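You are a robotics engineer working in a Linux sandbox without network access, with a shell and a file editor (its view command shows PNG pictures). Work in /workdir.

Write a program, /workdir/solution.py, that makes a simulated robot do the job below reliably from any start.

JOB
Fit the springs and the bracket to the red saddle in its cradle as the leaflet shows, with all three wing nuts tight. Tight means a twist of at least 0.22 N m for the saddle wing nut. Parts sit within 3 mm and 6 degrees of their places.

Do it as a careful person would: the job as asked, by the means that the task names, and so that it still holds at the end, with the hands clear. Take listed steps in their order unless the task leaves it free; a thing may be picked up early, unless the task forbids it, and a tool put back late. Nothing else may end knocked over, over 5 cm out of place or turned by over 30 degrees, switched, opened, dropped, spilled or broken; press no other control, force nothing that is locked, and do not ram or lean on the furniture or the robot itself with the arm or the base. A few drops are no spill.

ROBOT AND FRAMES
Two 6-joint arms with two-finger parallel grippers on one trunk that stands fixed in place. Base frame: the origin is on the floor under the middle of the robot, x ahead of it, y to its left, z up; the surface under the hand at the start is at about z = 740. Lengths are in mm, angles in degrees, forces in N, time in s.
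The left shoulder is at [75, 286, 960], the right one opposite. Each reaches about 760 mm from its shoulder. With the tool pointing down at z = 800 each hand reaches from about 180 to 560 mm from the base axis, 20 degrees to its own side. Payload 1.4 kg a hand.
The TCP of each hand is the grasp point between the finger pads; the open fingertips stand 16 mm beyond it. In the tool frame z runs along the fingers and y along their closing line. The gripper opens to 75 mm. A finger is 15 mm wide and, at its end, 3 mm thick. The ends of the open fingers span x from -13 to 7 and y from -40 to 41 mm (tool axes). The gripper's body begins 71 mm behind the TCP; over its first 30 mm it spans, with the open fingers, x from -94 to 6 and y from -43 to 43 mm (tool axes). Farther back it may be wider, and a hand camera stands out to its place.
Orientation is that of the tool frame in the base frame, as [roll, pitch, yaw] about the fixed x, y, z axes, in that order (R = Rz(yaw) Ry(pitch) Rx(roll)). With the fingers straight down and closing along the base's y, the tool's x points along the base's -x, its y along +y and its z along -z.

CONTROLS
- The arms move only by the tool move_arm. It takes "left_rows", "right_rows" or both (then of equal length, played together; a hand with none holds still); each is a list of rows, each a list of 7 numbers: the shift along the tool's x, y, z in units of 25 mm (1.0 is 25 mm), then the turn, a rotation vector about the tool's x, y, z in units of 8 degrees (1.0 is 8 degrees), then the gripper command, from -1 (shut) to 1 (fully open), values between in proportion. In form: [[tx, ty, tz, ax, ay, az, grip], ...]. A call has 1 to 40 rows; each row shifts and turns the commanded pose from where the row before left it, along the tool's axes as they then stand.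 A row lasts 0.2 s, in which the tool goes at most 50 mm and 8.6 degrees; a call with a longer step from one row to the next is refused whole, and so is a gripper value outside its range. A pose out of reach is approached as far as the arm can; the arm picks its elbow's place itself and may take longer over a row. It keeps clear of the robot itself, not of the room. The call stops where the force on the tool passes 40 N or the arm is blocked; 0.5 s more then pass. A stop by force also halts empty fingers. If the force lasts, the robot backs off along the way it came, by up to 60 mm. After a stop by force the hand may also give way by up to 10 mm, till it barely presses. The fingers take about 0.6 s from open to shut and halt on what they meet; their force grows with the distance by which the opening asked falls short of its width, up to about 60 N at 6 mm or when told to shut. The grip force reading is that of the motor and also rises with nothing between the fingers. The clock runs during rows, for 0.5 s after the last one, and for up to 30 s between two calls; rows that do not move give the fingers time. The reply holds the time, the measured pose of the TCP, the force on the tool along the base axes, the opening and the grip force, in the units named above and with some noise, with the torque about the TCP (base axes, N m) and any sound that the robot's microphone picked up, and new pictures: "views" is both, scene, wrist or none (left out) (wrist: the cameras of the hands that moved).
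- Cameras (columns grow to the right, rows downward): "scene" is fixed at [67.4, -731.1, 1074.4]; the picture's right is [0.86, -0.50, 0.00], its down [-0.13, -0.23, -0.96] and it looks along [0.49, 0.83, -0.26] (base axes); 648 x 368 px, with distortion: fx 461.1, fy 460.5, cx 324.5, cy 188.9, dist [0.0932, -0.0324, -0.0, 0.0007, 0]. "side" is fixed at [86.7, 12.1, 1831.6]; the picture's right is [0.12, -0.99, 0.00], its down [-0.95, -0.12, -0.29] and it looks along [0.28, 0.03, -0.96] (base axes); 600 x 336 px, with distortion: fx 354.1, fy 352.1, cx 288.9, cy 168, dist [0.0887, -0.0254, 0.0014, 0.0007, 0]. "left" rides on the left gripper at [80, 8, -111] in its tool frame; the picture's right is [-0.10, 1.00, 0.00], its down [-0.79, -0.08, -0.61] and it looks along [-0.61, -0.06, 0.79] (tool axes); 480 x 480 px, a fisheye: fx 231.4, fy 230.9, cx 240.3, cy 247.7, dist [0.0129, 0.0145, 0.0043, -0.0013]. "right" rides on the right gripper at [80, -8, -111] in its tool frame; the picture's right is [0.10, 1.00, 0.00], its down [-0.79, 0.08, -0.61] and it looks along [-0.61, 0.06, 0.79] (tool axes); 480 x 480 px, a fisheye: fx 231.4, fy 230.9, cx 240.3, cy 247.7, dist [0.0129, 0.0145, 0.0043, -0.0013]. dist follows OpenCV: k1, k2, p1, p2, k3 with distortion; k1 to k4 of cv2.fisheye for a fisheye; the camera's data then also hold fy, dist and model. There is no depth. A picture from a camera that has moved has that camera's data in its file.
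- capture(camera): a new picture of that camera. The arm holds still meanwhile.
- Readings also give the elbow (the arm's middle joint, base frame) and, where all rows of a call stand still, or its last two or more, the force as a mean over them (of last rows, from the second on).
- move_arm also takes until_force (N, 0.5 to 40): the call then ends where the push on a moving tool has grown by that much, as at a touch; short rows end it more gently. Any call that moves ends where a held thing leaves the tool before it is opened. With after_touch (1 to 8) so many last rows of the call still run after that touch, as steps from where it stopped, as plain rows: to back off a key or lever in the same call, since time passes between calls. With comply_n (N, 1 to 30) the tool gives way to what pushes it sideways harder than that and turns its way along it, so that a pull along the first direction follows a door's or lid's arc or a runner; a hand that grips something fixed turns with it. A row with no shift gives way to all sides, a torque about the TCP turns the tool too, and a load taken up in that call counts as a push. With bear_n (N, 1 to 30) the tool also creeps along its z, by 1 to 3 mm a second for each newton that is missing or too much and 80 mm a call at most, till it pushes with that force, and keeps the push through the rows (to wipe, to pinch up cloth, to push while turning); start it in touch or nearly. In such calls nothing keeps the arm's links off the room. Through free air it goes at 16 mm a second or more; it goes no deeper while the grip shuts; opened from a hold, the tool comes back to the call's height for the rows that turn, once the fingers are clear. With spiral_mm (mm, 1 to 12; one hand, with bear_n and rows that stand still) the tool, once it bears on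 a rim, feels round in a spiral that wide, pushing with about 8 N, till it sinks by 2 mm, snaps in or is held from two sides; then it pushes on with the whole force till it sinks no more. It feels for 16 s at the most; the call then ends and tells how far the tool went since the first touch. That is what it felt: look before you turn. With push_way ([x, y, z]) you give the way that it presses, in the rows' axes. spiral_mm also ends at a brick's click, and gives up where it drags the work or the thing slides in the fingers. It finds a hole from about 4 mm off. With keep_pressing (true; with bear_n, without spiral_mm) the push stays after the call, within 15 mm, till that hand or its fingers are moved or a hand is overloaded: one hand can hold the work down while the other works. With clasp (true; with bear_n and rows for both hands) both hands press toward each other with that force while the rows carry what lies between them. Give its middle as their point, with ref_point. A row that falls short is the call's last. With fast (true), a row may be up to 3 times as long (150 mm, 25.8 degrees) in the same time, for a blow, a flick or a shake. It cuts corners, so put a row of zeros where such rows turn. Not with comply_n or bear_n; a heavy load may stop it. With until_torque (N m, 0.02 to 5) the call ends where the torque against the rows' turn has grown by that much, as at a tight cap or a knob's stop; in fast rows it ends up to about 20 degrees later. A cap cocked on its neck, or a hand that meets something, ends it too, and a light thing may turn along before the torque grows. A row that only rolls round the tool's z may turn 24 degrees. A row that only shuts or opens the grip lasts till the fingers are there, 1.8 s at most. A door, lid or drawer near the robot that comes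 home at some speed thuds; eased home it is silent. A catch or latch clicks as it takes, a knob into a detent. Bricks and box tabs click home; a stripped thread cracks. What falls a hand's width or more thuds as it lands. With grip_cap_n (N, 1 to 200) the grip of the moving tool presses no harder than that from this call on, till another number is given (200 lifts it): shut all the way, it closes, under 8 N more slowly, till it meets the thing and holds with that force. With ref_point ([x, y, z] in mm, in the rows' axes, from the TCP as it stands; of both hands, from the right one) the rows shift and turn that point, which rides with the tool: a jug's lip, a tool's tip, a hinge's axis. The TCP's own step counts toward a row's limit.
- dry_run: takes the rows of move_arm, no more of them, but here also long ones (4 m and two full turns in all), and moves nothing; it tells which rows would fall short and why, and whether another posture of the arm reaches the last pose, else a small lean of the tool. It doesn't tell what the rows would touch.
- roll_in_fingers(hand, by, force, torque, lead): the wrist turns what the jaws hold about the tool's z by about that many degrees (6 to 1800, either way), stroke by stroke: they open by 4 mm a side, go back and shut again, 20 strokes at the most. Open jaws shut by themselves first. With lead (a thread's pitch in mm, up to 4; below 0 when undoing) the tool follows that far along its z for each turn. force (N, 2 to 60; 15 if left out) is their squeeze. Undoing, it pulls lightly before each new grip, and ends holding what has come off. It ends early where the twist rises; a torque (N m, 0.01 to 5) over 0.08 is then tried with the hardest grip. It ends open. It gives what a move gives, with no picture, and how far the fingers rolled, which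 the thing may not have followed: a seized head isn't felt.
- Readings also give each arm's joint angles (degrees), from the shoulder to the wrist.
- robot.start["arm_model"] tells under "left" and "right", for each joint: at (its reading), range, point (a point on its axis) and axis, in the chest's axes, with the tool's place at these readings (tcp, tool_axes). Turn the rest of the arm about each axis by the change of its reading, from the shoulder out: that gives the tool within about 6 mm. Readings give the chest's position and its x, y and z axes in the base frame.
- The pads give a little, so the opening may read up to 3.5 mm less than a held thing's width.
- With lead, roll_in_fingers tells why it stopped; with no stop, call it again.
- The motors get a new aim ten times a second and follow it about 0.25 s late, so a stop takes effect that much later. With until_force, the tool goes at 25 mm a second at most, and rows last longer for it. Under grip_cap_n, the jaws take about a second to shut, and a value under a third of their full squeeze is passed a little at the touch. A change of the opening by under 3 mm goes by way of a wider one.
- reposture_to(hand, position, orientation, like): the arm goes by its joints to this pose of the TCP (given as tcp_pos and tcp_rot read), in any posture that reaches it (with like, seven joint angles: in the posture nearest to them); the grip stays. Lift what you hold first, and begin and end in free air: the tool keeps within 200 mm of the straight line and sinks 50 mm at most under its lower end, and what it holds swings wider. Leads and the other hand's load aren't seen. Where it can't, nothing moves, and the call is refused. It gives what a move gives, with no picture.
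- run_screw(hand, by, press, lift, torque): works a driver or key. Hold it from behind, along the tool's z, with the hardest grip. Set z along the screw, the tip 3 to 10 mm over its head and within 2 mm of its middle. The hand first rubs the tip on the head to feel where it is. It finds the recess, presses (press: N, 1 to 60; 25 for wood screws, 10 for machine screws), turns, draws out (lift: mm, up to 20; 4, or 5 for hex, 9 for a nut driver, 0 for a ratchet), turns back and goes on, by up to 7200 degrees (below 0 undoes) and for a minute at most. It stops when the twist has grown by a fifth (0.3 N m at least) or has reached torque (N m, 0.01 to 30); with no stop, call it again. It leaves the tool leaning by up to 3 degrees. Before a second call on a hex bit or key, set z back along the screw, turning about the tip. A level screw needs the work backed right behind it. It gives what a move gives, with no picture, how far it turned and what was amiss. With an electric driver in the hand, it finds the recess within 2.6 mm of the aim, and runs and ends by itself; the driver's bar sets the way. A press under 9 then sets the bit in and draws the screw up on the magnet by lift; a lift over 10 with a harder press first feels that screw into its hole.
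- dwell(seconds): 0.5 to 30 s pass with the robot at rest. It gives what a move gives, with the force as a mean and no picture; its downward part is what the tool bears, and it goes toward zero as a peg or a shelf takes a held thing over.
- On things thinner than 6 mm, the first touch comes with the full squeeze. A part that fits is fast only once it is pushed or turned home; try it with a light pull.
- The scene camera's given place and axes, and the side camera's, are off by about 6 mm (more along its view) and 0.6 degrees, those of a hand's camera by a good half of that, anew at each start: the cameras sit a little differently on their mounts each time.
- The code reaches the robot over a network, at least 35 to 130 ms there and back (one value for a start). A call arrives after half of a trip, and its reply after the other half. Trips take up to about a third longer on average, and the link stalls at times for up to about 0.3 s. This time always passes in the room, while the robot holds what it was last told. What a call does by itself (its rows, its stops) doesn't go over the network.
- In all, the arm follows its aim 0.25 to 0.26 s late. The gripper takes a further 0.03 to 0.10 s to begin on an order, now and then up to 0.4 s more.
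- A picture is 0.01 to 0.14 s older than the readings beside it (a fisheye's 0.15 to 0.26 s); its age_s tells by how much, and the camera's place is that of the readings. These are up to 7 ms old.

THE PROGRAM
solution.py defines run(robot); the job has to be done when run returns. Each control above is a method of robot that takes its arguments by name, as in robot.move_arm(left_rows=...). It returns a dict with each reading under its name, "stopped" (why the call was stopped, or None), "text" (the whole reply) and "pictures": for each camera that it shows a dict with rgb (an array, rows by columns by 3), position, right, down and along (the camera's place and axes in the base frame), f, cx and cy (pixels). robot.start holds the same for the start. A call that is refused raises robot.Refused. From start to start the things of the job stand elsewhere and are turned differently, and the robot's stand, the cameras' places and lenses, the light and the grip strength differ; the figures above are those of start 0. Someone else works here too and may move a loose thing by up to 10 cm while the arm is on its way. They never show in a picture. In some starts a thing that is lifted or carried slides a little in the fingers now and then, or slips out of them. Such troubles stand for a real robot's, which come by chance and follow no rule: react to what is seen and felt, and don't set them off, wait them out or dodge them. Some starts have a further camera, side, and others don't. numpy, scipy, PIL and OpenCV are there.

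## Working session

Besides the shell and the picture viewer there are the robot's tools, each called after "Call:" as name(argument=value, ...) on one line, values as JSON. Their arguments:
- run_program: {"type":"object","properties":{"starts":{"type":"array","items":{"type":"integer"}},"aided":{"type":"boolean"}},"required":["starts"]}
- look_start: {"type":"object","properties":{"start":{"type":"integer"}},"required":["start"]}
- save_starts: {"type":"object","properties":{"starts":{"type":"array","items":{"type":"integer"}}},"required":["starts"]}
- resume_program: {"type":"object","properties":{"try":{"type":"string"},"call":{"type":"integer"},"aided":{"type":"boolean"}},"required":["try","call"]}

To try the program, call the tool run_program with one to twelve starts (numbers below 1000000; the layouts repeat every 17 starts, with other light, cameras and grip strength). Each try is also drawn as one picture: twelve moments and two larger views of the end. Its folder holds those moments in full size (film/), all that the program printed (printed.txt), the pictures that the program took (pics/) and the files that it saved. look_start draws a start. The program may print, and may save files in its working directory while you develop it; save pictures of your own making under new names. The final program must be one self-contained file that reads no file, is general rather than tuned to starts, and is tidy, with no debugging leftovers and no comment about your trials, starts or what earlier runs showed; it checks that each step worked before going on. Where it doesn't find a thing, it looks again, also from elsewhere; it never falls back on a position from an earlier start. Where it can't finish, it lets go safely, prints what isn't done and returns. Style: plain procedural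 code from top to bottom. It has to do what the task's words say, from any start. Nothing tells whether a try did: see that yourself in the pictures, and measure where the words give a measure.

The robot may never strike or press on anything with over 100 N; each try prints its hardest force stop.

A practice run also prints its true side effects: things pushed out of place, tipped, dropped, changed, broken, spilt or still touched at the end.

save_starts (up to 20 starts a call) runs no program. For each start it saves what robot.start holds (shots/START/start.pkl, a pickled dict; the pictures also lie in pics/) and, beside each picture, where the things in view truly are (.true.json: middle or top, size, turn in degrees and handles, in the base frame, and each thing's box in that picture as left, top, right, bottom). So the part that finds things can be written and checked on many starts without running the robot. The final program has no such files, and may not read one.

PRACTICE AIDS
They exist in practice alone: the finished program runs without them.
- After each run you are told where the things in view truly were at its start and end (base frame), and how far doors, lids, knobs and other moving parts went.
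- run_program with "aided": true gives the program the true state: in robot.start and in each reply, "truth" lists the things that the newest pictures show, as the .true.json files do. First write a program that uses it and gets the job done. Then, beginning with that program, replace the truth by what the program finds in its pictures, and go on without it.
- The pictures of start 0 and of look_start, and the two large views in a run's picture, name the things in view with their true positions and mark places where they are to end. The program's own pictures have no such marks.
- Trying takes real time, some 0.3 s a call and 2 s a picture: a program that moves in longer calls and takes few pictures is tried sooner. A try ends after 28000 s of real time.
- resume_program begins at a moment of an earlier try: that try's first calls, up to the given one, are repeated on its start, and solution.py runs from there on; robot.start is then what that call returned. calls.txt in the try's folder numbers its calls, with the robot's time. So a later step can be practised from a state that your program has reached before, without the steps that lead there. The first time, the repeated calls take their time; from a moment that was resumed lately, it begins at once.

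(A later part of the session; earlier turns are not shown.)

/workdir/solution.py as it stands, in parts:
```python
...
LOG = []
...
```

Call:
run_program(starts=[0,1,2], aided=true)

```text
start 0: the program ran to its end; ended at 99 s after 91 calls; force stops 0; side effects: none; picture: runs/003_start0/film.png
truly, at the start (base frame, mm): rubber pad middle [303.0, 40.0, 746.0], turned 40.0 degrees; saddle washer middle [409.0, -56.0, 758.0], turned -77.0 degrees; rubber pad middle [646.0, -154.0, 753.0], turned -20.0 degrees; saddle washer middle [460.0, -151.0, 750.0], turned -75.0 degrees; rubber pad middle [346.0, -79.0, 755.0], turned 120.0 degrees; saddle washer middle [410.0, -165.0, 750.0], turned -98.0 degrees; coil spring middle [426.0, -252.0, 760.0], turned -111.0 degrees; spring cup middle [474.0, -70.0, 754.0], turned 108.0 degrees; coil spring middle [739.0, -126.0, 760.0], turned 38.0 degrees; spring cup middle [708.0, -221.0, 745.0], turned -104.0 degrees; nose spacer middle [502.0, -207.0, 771.0], turned 9.0 degrees; saddle bracket middle [487.0, 528.0, 777.0], turned -97.0 degrees; saddle wing nut middle [541.0, -117.0, 760.0], turned -103.0 degrees; saddle wing nut middle [358.0, -162.0, 760.0], turned 64.0 degrees; saddle wing nut middle [328.0, -288.0, 751.0], turned -126.0 degrees; pedal block middle [445.0, -335.0, 776.0], turned -80.0 degrees
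truly, at the end (base frame, mm): rubber pad middle [303.0, 40.0, 746.0], turned 40.0 degrees; saddle washer middle [409.0, -56.0, 758.0], turned -77.0 degrees; rubber pad middle [646.0, -154.0, 753.0], turned -20.0 degrees; saddle washer middle [460.0, -151.0, 750.0], turned -75.0 degrees; rubber pad middle [346.0, -79.0, 755.0], turned 120.0 degrees; saddle washer middle [410.0, -165.0, 750.0], turned -98.0 degrees; coil spring middle [426.0, -252.0, 760.0], turned -111.0 degrees; spring cup middle [474.0, -70.0, 754.0], turned 108.0 degrees; coil spring middle [739.0, -126.0, 760.0], turned 38.0 degrees; spring cup middle [708.0, -221.0, 745.0], turned -104.0 degrees; nose spacer middle [502.0, -207.0, 771.0], turned 9.0 degrees; saddle bracket middle [487.0, 528.0, 777.0], turned -97.0 degrees; saddle wing nut middle [541.0, -117.0, 760.0], turned -103.0 degrees; saddle wing nut middle [358.0, -162.0, 760.0], turned 64.0 degrees; saddle wing nut middle [328.0, -288.0, 751.0], turned -126.0 degrees; pedal block middle [445.0, -335.0, 776.0], turned -80.0 degrees
 -0.38  0.16 -0.14] F [1.6, 0.3, 0.1]  71.2 0.42
step r [ 430. -200.  890.] err [-1.6 -1.9 -7.1] dq [-0.13  0.8   0.47 -0.38  0.14 -0.22] F [-0.1, -0.1, -0.3]  72.0 0.41
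step r [ 430. -200.  892.] err [-1.8 -1.8 -6.8] dq [-0.1   0.65  0.62 -0.47  0.15 -0.2 ] F [-0.7, -1.0, -0.8]  72.8 0.37
step r [ 430. -200.  891.] err [-1.8 -1.5 -5.8] dq [-0.06  0.61  0.45 -0.26  0.16 -0.15] F [-0.9, -0.1, -1.2]  73.6 0.71
step r [ 430. -200.  890.] err [-1.8 -1.4 -4.8] dq [-0.05  0.56  0.29 -0.04  0.16 -0.14] F [0.2, 0.1, -1.5]  74.4 0.38
step r [ 430. -200.  889.] err [-1.8 -1.4 -3.7] dq [-0.05  0.49  0.12  0.19  0.16 -0.14] F [-0.3, 0.9, -0.4]  75.2 0.38
step r [ 430. -200.  888.] err [-1.6 -1.3 -2.7] dq [-0.04  0.47 -0.09  0.42  0.16 -0.13] F [-0.2, 0.5, 0.0]  76.1 0.47
step r [ 430. -200.  886.] err [ 0.1 -1.3 -0.8] dq [-0.1   0.35 -0.34  0.39  0.15 -0.2 ] F [0.6, 0.5, 0.3]  76.9 0.36
step r [ 430. -200.  884.] err [ 0.2 -1.  -0.1] dq [-0.07  0.25 -0.36  0.41  0.16 -0.16] F [2.1, 1.0, -0.3]  77.7 0.40
step r [ 430. -200.  882.] err [ 0.6 -0.9  0.7] dq [-0.07  0.11 -0.33  0.32  0.16 -0.16] F [0.9, -0.3, -0.6]  78.5 0.43
step r [ 430. -200.  880.] err [ 0.7 -0.8  1.4] dq [-0.06 -0.08 -0.21  0.19  0.16 -0.15] F [0.1, 0.6, 1.0]  79.3 0.70
step r [ 430. -200.  878.] err [ 1.6 -0.4  3. ] dq [-0.03 -0.16 -0.46  0.32  0.17 -0.13] F [0.0, -0.5, 0.5]  80.1 0.39
step r [ 430. -200.  876.] err [ 2.6 -0.5  4.3] dq [-0.09 -0.23 -0.65  0.38  0.15 -0.18] F [0.7, 0.1, 0.4]  80.9 0.41
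away r [ 416.49 -192.34  914.14] err [-1.19 -1.86 -5.64] dq [-0.27  0.44  0.67 -0.52 -0.24 -0.45] F [1.0, 0.3, -1.5]  82.0 0.55
dither r [ 430. -200.  880.] err [ 0.   0.4 -1.1] dq [ 0.01  0.18 -0.01 -0.08 -0.1   0.01] F [-0.7, -0.4, -0.1]  85.4 1.77
away r [ 448.84 -180.76  892.51] err [-0.14  0.76  2.99] dq [ 0.03 -0.59  0.23 -0.14 -0.25 -0.26] F [-2.2, -1.7, 0.2]  86.2 0.66
dither r [ 430. -200.  880.] err [-0.7  0.1 -1.1] dq [-0.    0.2  -0.04  0.15 -0.08  0.09] F [-0.3, -0.1, -0.2]  89.7 1.69
away r [ 439.16 -246.98  862.23] err [1.74 1.18 4.37] dq [ 0.25 -0.33 -0.55  0.43  0.37  0.44] F [1.3, 0.2, 0.5]  90.7 0.59
dither r [ 430. -200.  880.] err [-0.7 -0.5 -1.2] dq [-0.05  0.26 -0.12  0.26  0.01  0.05] F [0.9, -0.4, 0.2]  94.4 2.26
away r [ 396.44 -177.82  901.4 ] err [ 2.86 -0.48 -1.5 ] dq [-0.37  0.59 -0.42 -0.2  -0.45 -0.55] F [1.8, 0.4, -0.5]  95.4 0.55
dither r [ 430. -200.  880.] err [-0.8  0.   1.1] dq [-0.06  0.02 -0.32  0.6  -0.21 -0.05] F [-1.6, -0.3, -1.1]  99.1 2.13
1797974256.5321786

start 1: the program ran to its end; ended at 93 s after 91 calls; force stops 0; side effects: none; picture: runs/003_start1/film.png
truly, at the start (base frame, mm): rubber pad middle [357.0, -148.0, 751.0], turned 176.0 degrees; saddle washer middle [420.0, -111.0, 750.0], turned -80.0 degrees; rubber pad middle [365.0, -13.0, 746.0], turned -18.0 degrees; saddle washer middle [524.0, -209.0, 750.0], turned -62.0 degrees; rubber pad middle [381.0, 94.0, 746.0], turned 12.0 degrees; saddle washer middle [570.0, -147.0, 750.0], turned -110.0 degrees; coil spring middle [751.0, -185.0, 760.0], turned 8.0 degrees; spring cup middle [565.0, -336.0, 745.0], turned 69.0 degrees; coil spring middle [517.0, -115.0, 769.0], turned -151.0 degrees; spring cup middle [508.0,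 -313.0, 745.0], turned -119.0 degrees; nose spacer middle [503.0, -64.0, 759.0], turned 175.0 degrees; saddle bracket middle [444.0, 466.0, 777.0], turned -95.0 degrees; saddle wing nut middle [360.0, -98.0, 755.0], turned -163.0 degrees; saddle wing nut middle [758.0, -137.0, 751.0], turned -175.0 degrees; saddle wing nut middle [521.0, -257.0, 760.0], turned -153.0 degrees; pedal block middle [495.0, -385.0, 776.0], turned -80.0 degrees
truly, at the end (base frame, mm): rubber pad middle [357.0, -148.0, 751.0], turned 176.0 degrees; saddle washer middle [420.0, -111.0, 750.0], turned -80.0 degrees; rubber pad middle [365.0, -13.0, 746.0], turned -18.0 degrees; saddle washer middle [524.0, -209.0, 750.0], turned -62.0 degrees; rubber pad middle [381.0, 94.0, 746.0], turned 12.0 degrees; saddle washer middle [570.0, -147.0, 750.0], turned -110.0 degrees; coil spring middle [751.0, -185.0, 760.0], turned 8.0 degrees; spring cup middle [565.0, -336.0, 745.0], turned 69.0 degrees; coil spring middle [517.0, -115.0, 769.0], turned -151.0 degrees; spring cup middle [508.0, -313.0, 745.0], turned -119.0 degrees; nose spacer middle [503.0, -64.0, 759.0], turned 175.0 degrees; saddle bracket middle [444.0, 466.0, 777.0], turned -95.0 degrees; saddle wing nut middle [360.0, -98.0, 755.0], turned -163.0 degrees; saddle wing nut middle [758.0, -137.0, 751.0], turned -175.0 degrees; saddle wing nut middle [521.0, -257.0, 760.0], turned -153.0 degrees; pedal block middle [495.0, -385.0, 776.0], turned -80.0 degrees
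0.18  0.09 -0.02] F [0.0, 0.1, -0.7]  66.7 0.40
step r [ 430. -200.  890.] err [-1.8 -1.5 -6.2] dq [-0.1   0.64  0.5  -0.34  0.07 -0.1 ] F [0.0, 0.2, -0.1]  67.5 0.39
step r [ 430. -200.  892.] err [-1.7 -1.  -7.4] dq [-0.04  0.84  0.49 -0.43  0.09 -0.03] F [0.6, -0.2, -0.4]  68.3 0.38
step r [ 430. -200.  891.] err [-1.6 -1.  -6.3] dq [-0.04  0.8   0.29 -0.19  0.09 -0.04] F [0.5, -0.6, 0.2]  69.0 0.38
step r [ 430. -200.  890.] err [-1.5 -1.1 -5. ] dq [-0.06  0.65  0.21 -0.05  0.08 -0.06] F [0.6, -1.0, -1.0]  69.8 0.39
step r [ 430. -200.  889.] err [-1.3 -0.8 -4.1] dq [-0.02  0.56  0.12  0.02  0.09 -0.02] F [1.4, 0.8, 0.6]  70.5 0.59
step r [ 430. -200.  888.] err [-1.3 -0.8 -3.1] dq [-0.02  0.5  -0.03  0.23  0.09 -0.02] F [1.4, 0.1, 0.3]  71.3 0.38
step r [ 430. -200.  886.] err [-1.  -0.9 -1.7] dq [-0.05  0.29 -0.05  0.26  0.09 -0.05] F [0.8, -0.2, 1.2]  72.1 0.34
step r [ 430. -200.  884.] err [-0.4 -0.9 -0.1] dq [-0.07  0.14 -0.19  0.36  0.08 -0.07] F [-0.4, 0.1, -0.2]  72.8 0.40
step r [ 430. -200.  882.] err [ 1.2 -1.3  1.3] dq [-0.19  0.08 -0.43  0.35  0.1   0.01] F [1.4, 0.5, 0.2]  73.6 0.38
step r [ 430. -200.  880.] err [ 0.3 -0.3  0.9] dq [-0.01 -0.1  -0.06  0.06  0.1  -0.01] F [-0.5, 0.4, -0.9]  74.4 0.37
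step r [ 430. -200.  878.] err [ 0.2 -1.4  1.5] dq [-0.17 -0.14 -0.16  0.3   0.08 -0.06] F [-1.1, -0.4, 0.4]  75.1 0.45
step r [ 430. -200.  876.] err [ 0.5 -0.4  2.5] dq [-0.03 -0.27 -0.2   0.27  0.09 -0.03] F [0.8, 0.9, -0.7]  75.9 0.64
away r [ 460.87 -186.77  869.61] err [-0.27 -0.73  2.19] dq [-0.08 -0.68  0.58 -0.4  -0.02 -0.08] F [-1.9, -1.3, 0.4]  76.7 0.41
dither r [ 430. -200.  880.] err [-1.6 -0.1  0.6] dq [ 0.09 -0.19  0.12  0.28  0.1  -0.01] F [-2.0, 0.6, 0.2]  80.0 1.69
away r [ 474.99 -193.1   893.23] err [-0.19  1.3   4.47] dq [ 0.21 -0.35 -0.47  0.62  0.15  0.21] F [-2.2, -0.6, -0.4]  81.0 0.49
dither r [ 430. -200.  880.] err [-1.2 -0.4 -1.6] dq [-0.05  0.28 -0.05  0.28 -0.11 -0.05] F [-1.4, -0.3, -0.9]  84.6 2.04
away r [ 450.91 -183.04  908.75] err [-0.01 -0.16  4.95] dq [-0.14 -0.58 -0.25  0.42 -0.33 -0.14] F [-2.9, -0.6, -0.9]  85.3 0.42
dither r [ 430. -200.  880.] err [ 0.2  0.3 -0.7] dq [ 0.08  0.28 -0.24  0.17  0.09 -0.02] F [-0.6, -0.2, -0.2]  88.9 1.79
away r [ 431.94 -228.52  844.02] err [2.16 2.12 6.88] dq [ 0.41 -0.57 -0.84  0.87  0.5   0.5 ] F [0.4, 0.4, 0.7]  89.9 0.97
dither r [ 430. -200.  880.] err [ 0.1  0.  -1.3] dq [-0.    0.28 -0.11  0.03  0.02  0.09] F [-0.6, -0.4, -0.4]  93.4 1.81
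1797974255.1259725

start 2: the program ran to its end; ended at 92 s after 91 calls; force stops 0; side effects: none; picture: runs/003_start2/film.png
truly, at the start (base frame, mm): rubber pad middle [368.0, 187.0, 746.0], turned -93.0 degrees; saddle washer middle [548.0, -202.0, 750.0], turned -91.0 degrees; rubber pad middle [592.0, -157.0, 755.0], turned -7.0 degrees; saddle washer middle [504.0, -214.0, 750.0], turned -110.0 degrees; rubber pad middle [553.0, -270.0, 755.0], turned 0.0 degrees; saddle washer middle [495.0, -284.0, 750.0], turned -99.0 degrees; coil spring middle [536.0, -123.0, 769.0], turned -23.0 degrees; spring cup middle [362.0, -83.0, 745.0], turned -46.0 degrees; coil spring middle [482.0, -377.0, 760.0], turned 62.0 degrees; spring cup middle [565.0, -325.0, 746.0], turned -72.0 degrees; nose spacer middle [737.0, -270.0, 762.0], turned -144.0 degrees; saddle bracket middle [578.0, 414.0, 777.0], turned -174.0 degrees; saddle wing nut middle [394.0, -372.0, 751.0], turned 109.0 degrees; saddle wing nut middle [367.0, -334.0, 747.0], turned 152.0 degrees; saddle wing nut middle [344.0, -216.0, 751.0], turned -64.0 degrees; pedal block middle [495.0, -435.0, 776.0], turned -80.0 degrees
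truly, at the end (base frame, mm): rubber pad middle [368.0, 187.0, 746.0], turned -93.0 degrees; saddle washer middle [548.0, -202.0, 750.0], turned -91.0 degrees; rubber pad middle [592.0, -157.0, 755.0], turned -7.0 degrees; saddle washer middle [504.0, -214.0, 750.0], turned -110.0 degrees; rubber pad middle [553.0, -270.0, 755.0], turned 0.0 degrees; saddle washer middle [495.0, -284.0, 750.0], turned -99.0 degrees; coil spring middle [536.0, -123.0, 769.0], turned -23.0 degrees; spring cup middle [362.0, -83.0, 745.0], turned -46.0 degrees; coil spring middle [482.0, -377.0, 760.0], turned 62.0 degrees; spring cup middle [565.0, -325.0, 746.0], turned -72.0 degrees; nose spacer middle [737.0, -270.0, 762.0], turned -144.0 degrees; saddle bracket middle [578.0, 414.0, 777.0], turned -174.0 degrees; saddle wing nut middle [394.0, -372.0, 751.0], turned 109.0 degrees; saddle wing nut middle [367.0, -334.0, 747.0], turned 152.0 degrees; saddle wing nut middle [344.0, -216.0, 751.0], turned -64.0 degrees; pedal block middle [495.0, -435.0, 776.0], turned -80.0 degrees
0.53  0.35 -0.27  0.06 -0.16] F [-0.3, 0.2, 0.2]  66.4 0.42
step r [ 430. -200.  890.] err [-1.5 -1.2 -6.3] dq [-0.07  0.72  0.4  -0.33  0.06 -0.17] F [0.4, 0.5, -1.1]  67.1 0.44
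step r [ 430. -200.  892.] err [-1.2 -1.1 -6.2] dq [-0.07  0.69  0.44 -0.42  0.06 -0.16] F [1.6, -0.3, -0.9]  67.9 0.55
step r [ 430. -200.  891.] err [-1.2 -0.8 -5.2] dq [-0.03  0.64  0.26 -0.21  0.07 -0.12] F [0.4, 0.3, -0.1]  68.7 0.43
step r [ 430. -200.  890.] err [-1.1 -1.  -4.3] dq [-0.06  0.6   0.11 -0.01  0.06 -0.15] F [-0.6, -0.5, -0.4]  69.4 0.45
step r [ 430. -200.  889.] err [-1.  -1.  -3.4] dq [-0.06  0.56 -0.05  0.19  0.06 -0.16] F [1.0, 0.1, -0.5]  70.2 0.71
step r [ 430. -200.  888.] err [-0.6 -0.7 -2.5] dq [-0.03  0.52 -0.19  0.27  0.07 -0.13] F [-0.7, 0.2, -0.4]  70.9 0.42
step r [ 430. -200.  886.] err [ 0.3 -0.4 -1. ] dq [-0.03  0.45 -0.43  0.39  0.07 -0.12] F [1.0, 0.9, -0.4]  71.7 0.40
step r [ 430. -200.  884.] err [ 1.  -0.6  0.4] dq [-0.08  0.32 -0.56  0.45  0.05 -0.18] F [-0.1, -0.4, 0.4]  72.5 0.36
step r [ 430. -200.  882.] err [1.  0.  1.1] dq [ 0.    0.13 -0.44  0.32  0.08 -0.09] F [0.3, 0.4, -0.2]  73.2 0.41
step r [ 430. -200.  880.] err [ 1.  -0.4  1.3] dq [-0.05  0.09 -0.44  0.35  0.06 -0.15] F [0.2, -0.1, 0.4]  74.0 0.39
step r [ 430. -200.  878.] err [1.4 0.  3.1] dq [-0.01 -0.1  -0.58  0.48  0.07 -0.11] F [0.9, -0.4, 0.3]  74.7 0.41
step r [ 430. -200.  876.] err [2.3 0.3 4.6] dq [-0.   -0.19 -0.8   0.59  0.07 -0.1 ] F [0.5, -0.5, 0.8]  75.5 0.62
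away r [ 434.12 -226.97  905.64] err [-1.62  0.77 -7.44] dq [ 0.37  1.03  0.22 -0.18  0.58  0.43] F [0.1, 0.1, -1.1]  76.4 0.52
dither r [ 430. -200.  880.] err [-0.5  0.3 -1.5] dq [ 0.11  0.28 -0.06  0.09  0.1   0.01] F [-0.2, -0.2, 0.2]  80.0 1.50
away r [ 429.47 -197.79  883.6 ] err [-1.57 -1.41 -5.  ] dq [-0.14  0.46  0.49 -0.35 -0.06 -0.23] F [0.6, -0.6, -0.4]  80.8 0.73
dither r [ 430. -200.  880.] err [-1.1 -0.3 -1. ] dq [ 0.04  0.09  0.09  0.12  0.08 -0.06] F [-0.2, -0.3, 0.5]  84.1 1.86
away r [ 454.47 -196.09  860.84] err [-1.07 -0.01  1.36] dq [ 0.08 -0.49  0.44 -0.16  0.09 -0.02] F [-1.7, 0.1, 0.2]  84.9 0.49
dither r [ 430. -200.  880.] err [-0.2 -0.8  0.8] dq [-0.15  0.03 -0.26  0.42 -0.14 -0.15] F [1.2, -0.5, -0.8]  88.3 1.80
away r [ 430.08 -217.41  868.37] err [0.62 0.61 1.83] dq [ 0.16  0.17 -0.7   0.73  0.22  0.06] F [-0.9, -1.0, 0.0]  89.0 0.76
dither r [ 430. -200.  880.] err [-0.7 -0.5  0.3] dq [-0.   -0.02 -0.06  0.28  0.07 -0.1 ] F [0.1, 0.3, 0.0]  92.4 1.84
1797974251.9490764
```

```bash
cd /workdir; ls runs; for d in runs/*; do grep -E '^[0-9]{10}' $d/printed.txt; done; cut -c1-170 runs/003_start0/printed.txt | head -66
```

```text
002_start0
003_start0
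003_start1
003_start2
1797974196.107445
1797974256.5321786
1797974196.1356184
1797974255.1259725
1797974196.1317089
1797974251.9490764
1797974196.107445
away r [ 490. -200.  880.] err [-0.7 -0.5  4.1] dq [-0.   -0.08 -0.84  1.21  0.26  0.58] F [-3.3, -0.9, 0.2]  1.8 1.15
back r [ 430. -200.  880.] err [ 3.2 -1.4  1.6] dq [-0.37  0.72 -1.44  1.02 -0.24 -0.55] F [3.2, -0.2, 0.1]  3.1 0.84
away r [ 370. -200.  880.] err [ 2.7 -0.4 -0.4] dq [-0.27  0.78 -0.89  0.4  -0.21 -0.35] F [0.9, 0.4, 0.2]  4.1 0.67
back r [ 430. -200.  880.] err [-1.6  1.4 -0.3] dq [ 0.35 -0.48  0.78 -0.6   0.32  0.44] F [-0.6, -0.8, -0.8]  5.1 0.54
away r [ 430. -140.  880.] err [-0.3  0.1  1.7] dq [-0.03 -0.53  0.43 -0.33 -0.2  -0.24] F [-0.1, -0.7, -1.3]  6.2 0.86
back r [ 430. -200.  880.] err [-0.6  0.2 -3. ] dq [ 0.18  0.61 -0.21  0.2   0.39  0.37] F [1.8, 0.8, -0.2]  7.2 0.57
away r [ 430. -260.  880.] err [-0.7  0.3 -3.3] dq [ 0.23  0.57 -0.04  0.01  0.52  0.49] F [2.0, 0.4, -0.2]  8.2 0.55
back r [ 430. -200.  880.] err [-3.   0.4  1.6] dq [ 0.09 -1.03  1.12 -0.49 -0.23 -0.11] F [-1.4, -0.2, -1.0]  9.2 0.64
away r [ 430. -200.  940.] err [-1.9 -0.4 -6.7] dq [-0.07  0.48  0.82 -0.49 -0.24 -0.17] F [-2.3, 0.0, -1.8]  10.2 0.51
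back r [ 430. -200.  880.] err [-0.4  1.7  6.2] dq [ 0.17 -1.    0.01  0.29 -0.23 -0.12] F [1.1, -0.1, 0.7]  11.3 0.79
away r [ 430. -200.  840.] err [-1.1  1.7  4.8] dq [ 0.2  -0.82  0.05  0.47 -0.2   0.  ] F [-0.2, 0.4, 0.5]  12.1 0.45
back r [ 430. -200.  880.] err [-3.5  0.2 -6.2] dq [ 0.08  0.44  0.8  -0.44 -0.21 -0.02] F [-0.1, -0.3, -0.3]  12.9 0.44
away r [ 490. -200.  880.] err [-2.7  1.1  1.8] dq [ 0.26 -0.84  0.95 -0.32  0.19  0.35] F [-1.9, -0.3, -0.3]  14.0 0.52
back r [ 430. -200.  880.] err [ 1.  -1.8 -1.3] dq [-0.3   0.36 -0.23  0.06 -0.13 -0.48] F [2.1, -0.8, 1.0]  15.0 0.63
away r [ 370. -200.  880.] err [ 0.9 -0.3 -0.4] dq [-0.16  0.44 -0.46  0.32 -0.2  -0.34] F [2.1, 0.7, -0.1]  16.0 0.54
back r [ 430. -200.  880.] err [-1.8  0.2  1.3] dq [ 0.23 -0.69  0.7  -0.31  0.39  0.32] F [-2.8, -0.7, -1.0]  17.0 0.82
away r [ 430. -140.  880.] err [-2.5 -0.3  1.8] dq [ 0.05 -1.08  1.24 -0.68 -0.17 -0.16] F [-1.2, -1.3, -1.3]  18.0 0.72
back r [ 430. -200.  880.] err [-2.5  0.3 -1.8] dq [0.27 0.07 0.29 0.14 0.42 0.46] F [1.2, 0.1, -0.2]  19.0 0.58
away r [ 430. -260.  880.] err [-0.8 -1.3 -1.6] dq [-0.01  0.39 -0.2   0.35  0.46  0.26] F [2.7, 1.1, 0.2]  20.0 0.73
back r [ 430. -200.  880.] err [-2.2 -0.6 -0.3] dq [-0.09 -0.53  0.85 -0.41 -0.27 -0.28] F [-3.0, -0.7, 0.1]  21.2 0.79
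away r [ 430. -200.  940.] err [ 0.1  0.3 -7.7] dq [-0.05  0.88  0.49 -0.68 -0.26 -0.24] F [-0.7, 0.2, -1.7]  22.2 0.87
back r [ 430. -200.  880.] err [0.8 1.2 5. ] dq [ 0.05 -0.71 -0.12  0.13 -0.24 -0.14] F [2.1, -0.4, 1.9]  23.3 0.90
away r [ 430. -200.  840.] err [-0.6  0.5  3.8] dq [ 0.01 -0.77  0.24  0.13 -0.25 -0.19] F [-0.8, -0.1, -0.2]  24.1 0.63
back r [ 430. -200.  880.] err [-3.3 -0.2 -7.2] dq [ 0.01  0.61  0.78 -0.49 -0.22 -0.08] F [1.1, 1.0, 0.2]  24.9 0.48
wait r [ 430. -200.  880.] err [-3.2  0.  -7.1] dq [ 0.04  0.63  0.72 -0.46 -0.22 -0.06] F [-0.5, -0.5, -0.6]  27.5 1.43
wait r [ 430. -200.  880.] err [-2.8  0.3 -6.5] dq [ 0.07  0.6   0.63 -0.44 -0.21 -0.03] F [0.0, -0.2, -0.9]  34.1 3.18
step r [ 431. -200.  880.] err [-2.7  0.2 -5. ] dq [ 0.05  0.34  0.67 -0.41 -0.21 -0.05] F [-0.8, 0.0, -0.9]  35.0 0.79
step r [ 432. -200.  880.] err [-1.8  0.6 -3.5] dq [ 0.07  0.26  0.44 -0.29 -0.21 -0.03] F [0.5, -0.1, 0.0]  35.8 0.54
step r [ 433. -200.  880.] err [-1.7  0.5 -2.4] dq [ 0.05  0.02  0.53 -0.35 -0.19  0.05] F [-1.5, 0.0, -0.1]  36.6 0.51
step r [ 434. -200.  880.] err [-2.7  0.6 -2.4] dq [ 0.1  -0.17  0.81 -0.44 -0.17  0.1 ] F [-0.9, 0.5, -0.1]  37.4 0.44
step r [ 435. -200.  880.] err [-1.8  0.8 -0.8] dq [ 0.1  -0.35  0.71 -0.46 -0.17  0.09] F [-1.4, -0.6, -0.4]  38.2 0.40
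step r [ 436. -200.  880.] err [-1.4  1.1  0.1] dq [ 0.12 -0.49  0.71 -0.52 -0.17  0.12] F [-1.9, -0.3, -0.8]  39.2 0.62
step r [ 438. -200.  880.] err [-1.1  1.4  0.6] dq [ 0.15 -0.53  0.66 -0.53 -0.16  0.15] F [-2.9, 0.0, -0.4]  40.0 0.87
step r [ 440. -200.  880.] err [-1.1  1.6  0.7] dq [ 0.18 -0.53  0.64 -0.51 -0.13  0.27] F [-0.5, -0.8, 0.5]  40.9 0.54
step r [ 442. -200.  880.] err [-1.3  2.   1.2] dq [ 0.25 -0.58  0.6  -0.42 -0.11  0.33] F [-1.4, -0.4, -0.3]  41.7 0.51
step r [ 441. -200.  880.] err [-0.3  1.9  1.3] dq [ 0.19 -0.48  0.43 -0.46 -0.12  0.28] F [-1.0, 0.4, -0.3]  42.5 0.47
step r [ 440. -200.  880.] err [0.6 2.1 1.2] dq [ 0.19 -0.28  0.16 -0.39 -0.12  0.28] F [-0.2, 0.6, -0.4]  43.3 0.47
step r [ 439. -200.  880.] err [1.5 2.4 1.2] dq [ 0.2  -0.08 -0.13 -0.29 -0.15  0.19] F [0.2, 1.1, 0.8]  44.2 0.44
step r [ 438. -200.  880.] err [2.5 2.3 1.2] dq [ 0.15  0.12 -0.41 -0.2  -0.16  0.14] F [0.8, 0.1, 0.6]  45.0 0.55
step r [ 436. -200.  880.] err [ 0.8  1.7 -1.7] dq [ 0.13  0.54 -0.4   0.06 -0.17  0.12] F [0.9, 1.0, -0.1]  45.8 0.73
step r [ 434. -200.  880.] err [ 0.1  1.1 -2.7] dq [ 0.07  0.69 -0.4   0.21 -0.18  0.07] F [1.6, 0.8, 0.9]  46.6 0.37
step r [ 432. -200.  880.] err [-0.2  1.1 -2.6] dq [ 0.08  0.71 -0.46  0.34 -0.21 -0.02] F [3.0, 1.0, 0.2]  47.4 0.39
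step r [ 430. -200.  880.] err [-0.5  0.6 -3. ] dq [ 0.02  0.74 -0.4   0.36 -0.22 -0.08] F [1.8, 0.3, -1.2]  48.2 0.36
step r [ 428. -200.  880.] err [-0.2  0.  -3.2] dq [-0.08  0.78 -0.41  0.33 -0.25 -0.17] F [1.4, 0.9, -0.2]  49.1 0.38
step r [ 426. -200.  880.] err [-0.3 -0.1 -3. ] dq [-0.09  0.74 -0.39  0.35 -0.25 -0.18] F [0.6, 0.3, -0.7]  49.9 0.42
step r [ 430. -199.  880.] err [-3.7 -1.  -2.6] dq [-0.09 -0.1   0.72 -0.02 -0.25 -0.18] F [-0.5, -0.1, -0.6]  50.7 0.45
step r [ 430. -198.  880.] err [-1.4 -1.  -0.4] dq [-0.18 -0.22  0.41 -0.08 -0.27 -0.27] F [-1.1, 0.5, 0.3]  51.5 0.73
step r [ 430. -197.  880.] err [-1.5 -0.6 -0.3] dq [-0.11 -0.14  0.26  0.08 -0.26 -0.21] F [-1.8, -1.4, -0.5]  52.3 0.59
step r [ 430. -196.  880.] err [-1.9 -0.1 -0.5] dq [ 0.02 -0.18  0.36  0.02 -0.12 -0.08] F [-0.6, -0.6, -0.2]  53.1 0.50
step r [ 430. -195.  880.] err [-1.8 -1.  -0.4] dq [-0.16 -0.3   0.52 -0.12 -0.27 -0.25] F [-0.3, -0.4, -0.3]  53.9 0.63
step r [ 430. -194.  880.] err [-2.2 -0.6 -0.2] dq [-0.08 -0.37  0.58 -0.11 -0.25 -0.18] F [-0.2, -0.7, -0.8]  54.7 0.61
step r [ 430. -192.  880.] err [-1.9 -1.   0.3] dq [-0.15 -0.46  0.59 -0.13 -0.26 -0.24] F [-1.1, -0.5, -0.5]  55.5 0.61
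step r [ 430. -190.  880.] err [-2.4 -0.9  0.3] dq [-0.11 -0.55  0.73 -0.18 -0.28 -0.3 ] F [-1.6, 0.4, 0.3]  56.4 0.61
step r [ 430. -188.  880.] err [-1.4 -1.   0.3] dq [-0.17 -0.45  0.58 -0.24 -0.29 -0.36] F [-1.6, -1.3, 0.1]  57.2 0.77
step r [ 430. -189.  880.] err [-1.3 -0.1  0.4] dq [-0.04 -0.38  0.46 -0.19 -0.26 -0.24] F [-1.2, -0.8, 0.6]  58.0 0.48
step r [ 430. -190.  880.] err [-1.2  0.6  0.4] dq [ 0.05 -0.32  0.37 -0.16 -0.21 -0.05] F [-0.5, 0.7, -0.1]  58.8 0.48
step r [ 430. -191.  880.] err [-1.1  0.3  0.3] dq [ 0.   -0.31  0.39 -0.18 -0.2   0.  ] F [-1.4, 0.2, -0.5]  59.6 0.45
step r [ 430. -192.  880.] err [-1.   0.9  0.4] dq [ 0.09 -0.26  0.29 -0.13 -0.18  0.08] F [-1.2, -0.5, -0.3]  60.4 0.46
step r [ 430. -194.  880.] err [-0.6  2.5  0.4] dq [ 0.3  -0.09  0.04 -0.06 -0.12  0.29] F [-0.6, 0.8, 0.2]  61.3 0.40
step r [ 430. -196.  880.] err [-0.1  2.7  0.3] dq [ 0.35  0.03 -0.1  -0.03  0.02  0.43] F [0.1, 0.1, 0.3]  62.1 0.44
step r [ 430. -198.  880.] err [0.6 2.2 0.2] dq [ 0.29  0.14 -0.24  0.    0.1   0.38] F [0.8, 0.1, 1.1]  62.9 0.78
step r [ 430. -200.  880.] err [0.9 1.5 0.1] dq [ 0.18  0.17 -0.26 -0.01  0.1   0.37] F [1.0, 0.1, 0.4]  63.7 0.48
step r [ 430. -202.  880.] err [ 0.7  1.6 -0.4] dq [ 0.25  0.25 -0.27  0.01  0.22  0.43] F [0.8, 0.3, 0.0]  64.5 0.50
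step r [ 430. -204.  880.] err [ 0.9  0.9 -0.7] dq [ 0.18  0.36 -0.36  0.1   0.27  0.27] F [0.9, -0.5, 0.2]  65.5 0.58
step r [ 430. -200.  881.] err [ 0.2 -1.6 -2.1] dq [-0.15  0.27  0.1  -0.17  0.14 -0.24] F [-0.9, -0.6, -0.1]  66.3 0.42
```

```bash
cd /workdir
cat > dev/kin.py <<'E'
import numpy as np, cv2, pickle, time
from scipy.spatial.transform import Rotation as Rot
np.set_printoptions(suppress=True, precision=2, linewidth=200)
BASE = {'left': np.array([60., 300, 960]), 'right': np.array([60., -300, 960])}
FORE = np.hypot(245, 60); BEND = np.degrees(np.arctan2(60, 245))
LOW = np.array([-140, -85, 19, -87, -86, -116.]); HIGH = np.array([140, 116, 172, 87, 86, 116.])
DOWN = np.diag([-1., 1, -1])
def rot(v):
    return cv2.Rodrigues(np.radians(np.array(v, float)))[0]
def rotvec(R):
    return Rot.from_matrix(R).as_rotvec(degrees=True)
def ori(yaw=0, tilt=0, roll=0):
    return rot([0, 0, yaw]) @ rot([0, -tilt, 0]) @ DOWN @ rot([0, 0, roll])
def chain(h, q):
    A = rot([0, 0, q[0]])
    sh = BASE[h] + 20 * A[:, 0]
    el = sh + A @ rot([0, q[1], 0]) @ [0, 0, 264]
    wr = el + A @ rot([0, q[1] + q[2] - BEND, 0]) @ [0, 0, FORE]
    B = A @ rot([0, q[1] + q[2] + q[3], 0])
    w = wr + 74 * B[:, 2]
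    R = B @ rot([q[4], 0, 0]) @ rot([0, 0, q[5]])
    return w + R @ [44, 0, 166.3], R, np.array([BASE[h], sh, el, wr, w, w]), np.array([[0, 0, 1], A[:, 1], A[:, 1], A[:, 1], B[:, 0], R[:, 2]])
def fk(h, q):
    return chain(h, q)[:2]
def ik(h, p, R):
    w = p - R @ [44, 0, 166.3] - BASE[h]
    az = np.degrees(np.arctan2(w[1], w[0]))
    M = rot([0, 0, -az]) @ R
    pitch = np.arctan2(M[0, 2], M[2, 2]) % (2 * np.pi)
    u, v = np.hypot(w[0], w[1]) - 20 - 74 * np.sin(pitch), w[2] - 74 * np.cos(pitch)
    c = (u * u + v * v - 264 ** 2 - FORE ** 2) / (2 * 264 * FORE)
    e = np.arccos(np.clip(c, -1, 1))
    q2 = np.degrees(np.arctan2(u, v) - np.arctan2(FORE * np.sin(e), 264 + FORE * np.cos(e)))
    q3 = np.degrees(e) + BEND
    return np.array([az, q2, q3 - 100 * max(c - 1, 0), np.degrees(pitch) - q2 - q3, -np.degrees(np.arcsin(M[1, 2])), np.degrees(np.arctan2(M[1, 0], M[1, 1]))])
def margin(q):
    return min((q - LOW).min(), (HIGH - q).min())
def pose(r, h):
    return np.array(r[h + '_tcp_pos'], float), Rot.from_euler('xyz', r[h + '_tcp_rot'], degrees=True).as_matrix()
E
python3 - <<'E'
import sys;sys.path.insert(0,'dev')
from kin import *
np.set_printoptions(precision=4)
for h in ['left','right']:
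  T=[];RR=[]
  for s in range(17):
    st=pickle.load(open(f'shots/{s}/start.pkl','rb'));m=st['arm_model'][h]
    p=np.array(m['tcp'])+[0,0,960];R=np.array(m['tool_axes']).T
    q=ik(h,p,R)
    if s<2:print(q,m['at'],fk(h,q)[0]-p)
    c=st['pictures'][h];T.append(R.T@(c['position']-p));RR.append(rotvec(R.T@np.array([c['right'],c['down'],c['along']]).T))
  print(np.mean(T,0),np.std(T,0),np.mean(RR,0),np.std(RR,0))
E
cat > dev/mv.py <<'E'
S = {}; LOG = []
def log(*a):
    print(*a, file=open('log.txt', 'a'))
def init(robot):
    S['r'] = robot.start; S['robot'] = robot
    for h in BASE: S[h] = pose(robot.start, h); S[h+'g'] = 1
def rows_to(h, p1, R1, g, step=40, astep=8):
    p0, R0 = S[h]; p1 = np.array(p1, float)
    rv = rotvec(R0.T @ R1)
    n = max(1, int(np.ceil(max(np.linalg.norm(p1-p0)/step, np.linalg.norm(rv)/astep))))
    S[h] = (p1, R1)
    return [[float(x) for x in [*((R0 @ rot(rv*i/n)).T @ (p1-p0)/n/25), *(rv/n/8), g]] for i in range(n)]
def cmd(h, poses, g=None, tag='', step=40, **kw):
    if g is None: g = S[h+'g']
    S[h+'g'] = g
    rows = []
    for p, R in poses: rows += rows_to(h, p, R, g, step)
    while len(rows) > 40:
        S['robot'].move_arm(**{h+'_rows': rows[:40]}); rows = rows[40:]
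    r = S['robot'].move_arm(**{h+'_rows': rows}, **kw); S['r'] = r
    p1, R1 = pose(r, h)
    log(tag, h[0], np.array(p), 'err', p1-p, 'dq', ik(h, p1, R1)-ik(h, np.array(p), R), 'F', r[h+'_wrist_force'], 'w', r[h+'_gripper_width'], r['stopped'] or '', r['clock'])
    return r
def goq(h, q, **kw):
    q0 = ik(h, *S[h]); n = int(abs(q-q0).max()/7)+1
    return cmd(h, [fk(h, q0+(q-q0)*i/n) for i in list(range(1, n+1))+[n]], **kw)
def snap(h):
    r = S['robot'].capture(camera=h)
    LOG.append(dict(hand=h, pic=r['pictures'][h], truth=r.get('truth'), read={k: v for k, v in S['r'].items() if k not in ('pictures', 'truth', 'text')}, cmd=S.get(h)))
    return r
E
cat dev/kin.py dev/mv.py > solution.py; cat >> solution.py <<'E'
def run(robot):
    init(robot); rng=np.random.default_rng(int(robot.start['left_tcp_pos'][1]*10))
    goq('left',ik('left',np.array([380,150,950.]),ori(-20,10)))
    tr=snap('left')['truth']
    c=np.array([t['centre'] for t in tr if t['name']=='red saddle'][0])
    for h,lo,hi in (('left',[-150,-180,90],[40,380,170]),('right',[-130,-480,75],[190,-130,160])):
        n=0
        while n<26:
            p=c+rng.uniform(lo,hi)
            if p[0]>c[0]+60 and p[1]>c[1]-300: continue
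            if p[0]>c[0]+100 and p[1]<c[1]-420: continue
            d=p-BASE[h];az=np.degrees(np.arctan2(d[1],d[0]))
            R=ori(az+rng.uniform(-50,50),rng.uniform(0,38),rng.uniform(-60,60)*(rng.random()<.4))
            q=ik(h,p,R)
            if margin(q)<2: continue
            if n and min(fk(h,a*q+(1-a)*ik(h,*S[h]))[0][2] for a in (.25,.5,.75))<858: continue
            goq(h,q);snap(h);n+=1
        goq(h,np.array([0,0,90,70,0,0.]))
    pickle.dump(LOG,open('log.pkl','wb'))
E
```

```text
[-43.0638  15.3681  79.5064  84.9153   0.376  -42.8143] [43.07, 15.36, 0.0, 79.52, 84.9, 89.62, 42.82] [ 0.0005 -0.0012  0.0077]
[-47.8109  24.2047  76.9464  78.3609  -0.2227 -47.5531] [47.82, 24.21, 0.0, 76.94, 78.37, 90.22, 47.56] [ 0.002  -0.0014  0.0066]
[  80.354     7.6244 -110.9755] [0.5739 0.5508 0.1056] [-28.4383 -31.3902  91.7784] [0.0598 0.0537 0.0511]
[10.3536  5.9366 89.9528 84.2531 -0.4629 10.3249] [10.35, 5.93, 0.0, 89.97, 84.25, 89.54, 10.32] [ 0.0004 -0.0002  0.0058]
[14.4731 10.9168 94.7308 74.2285 -0.3882 14.4445] [14.47, 10.92, 0.0, 94.73, 74.23, 89.61, 14.45] [ 0.     -0.0003  0.004 ]
[  80.4782   -7.9278 -110.4302] [0.4094 0.4715 0.2207] [-30.5628 -27.7477  81.108 ] [0.0561 0.0561 0.0537]
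```

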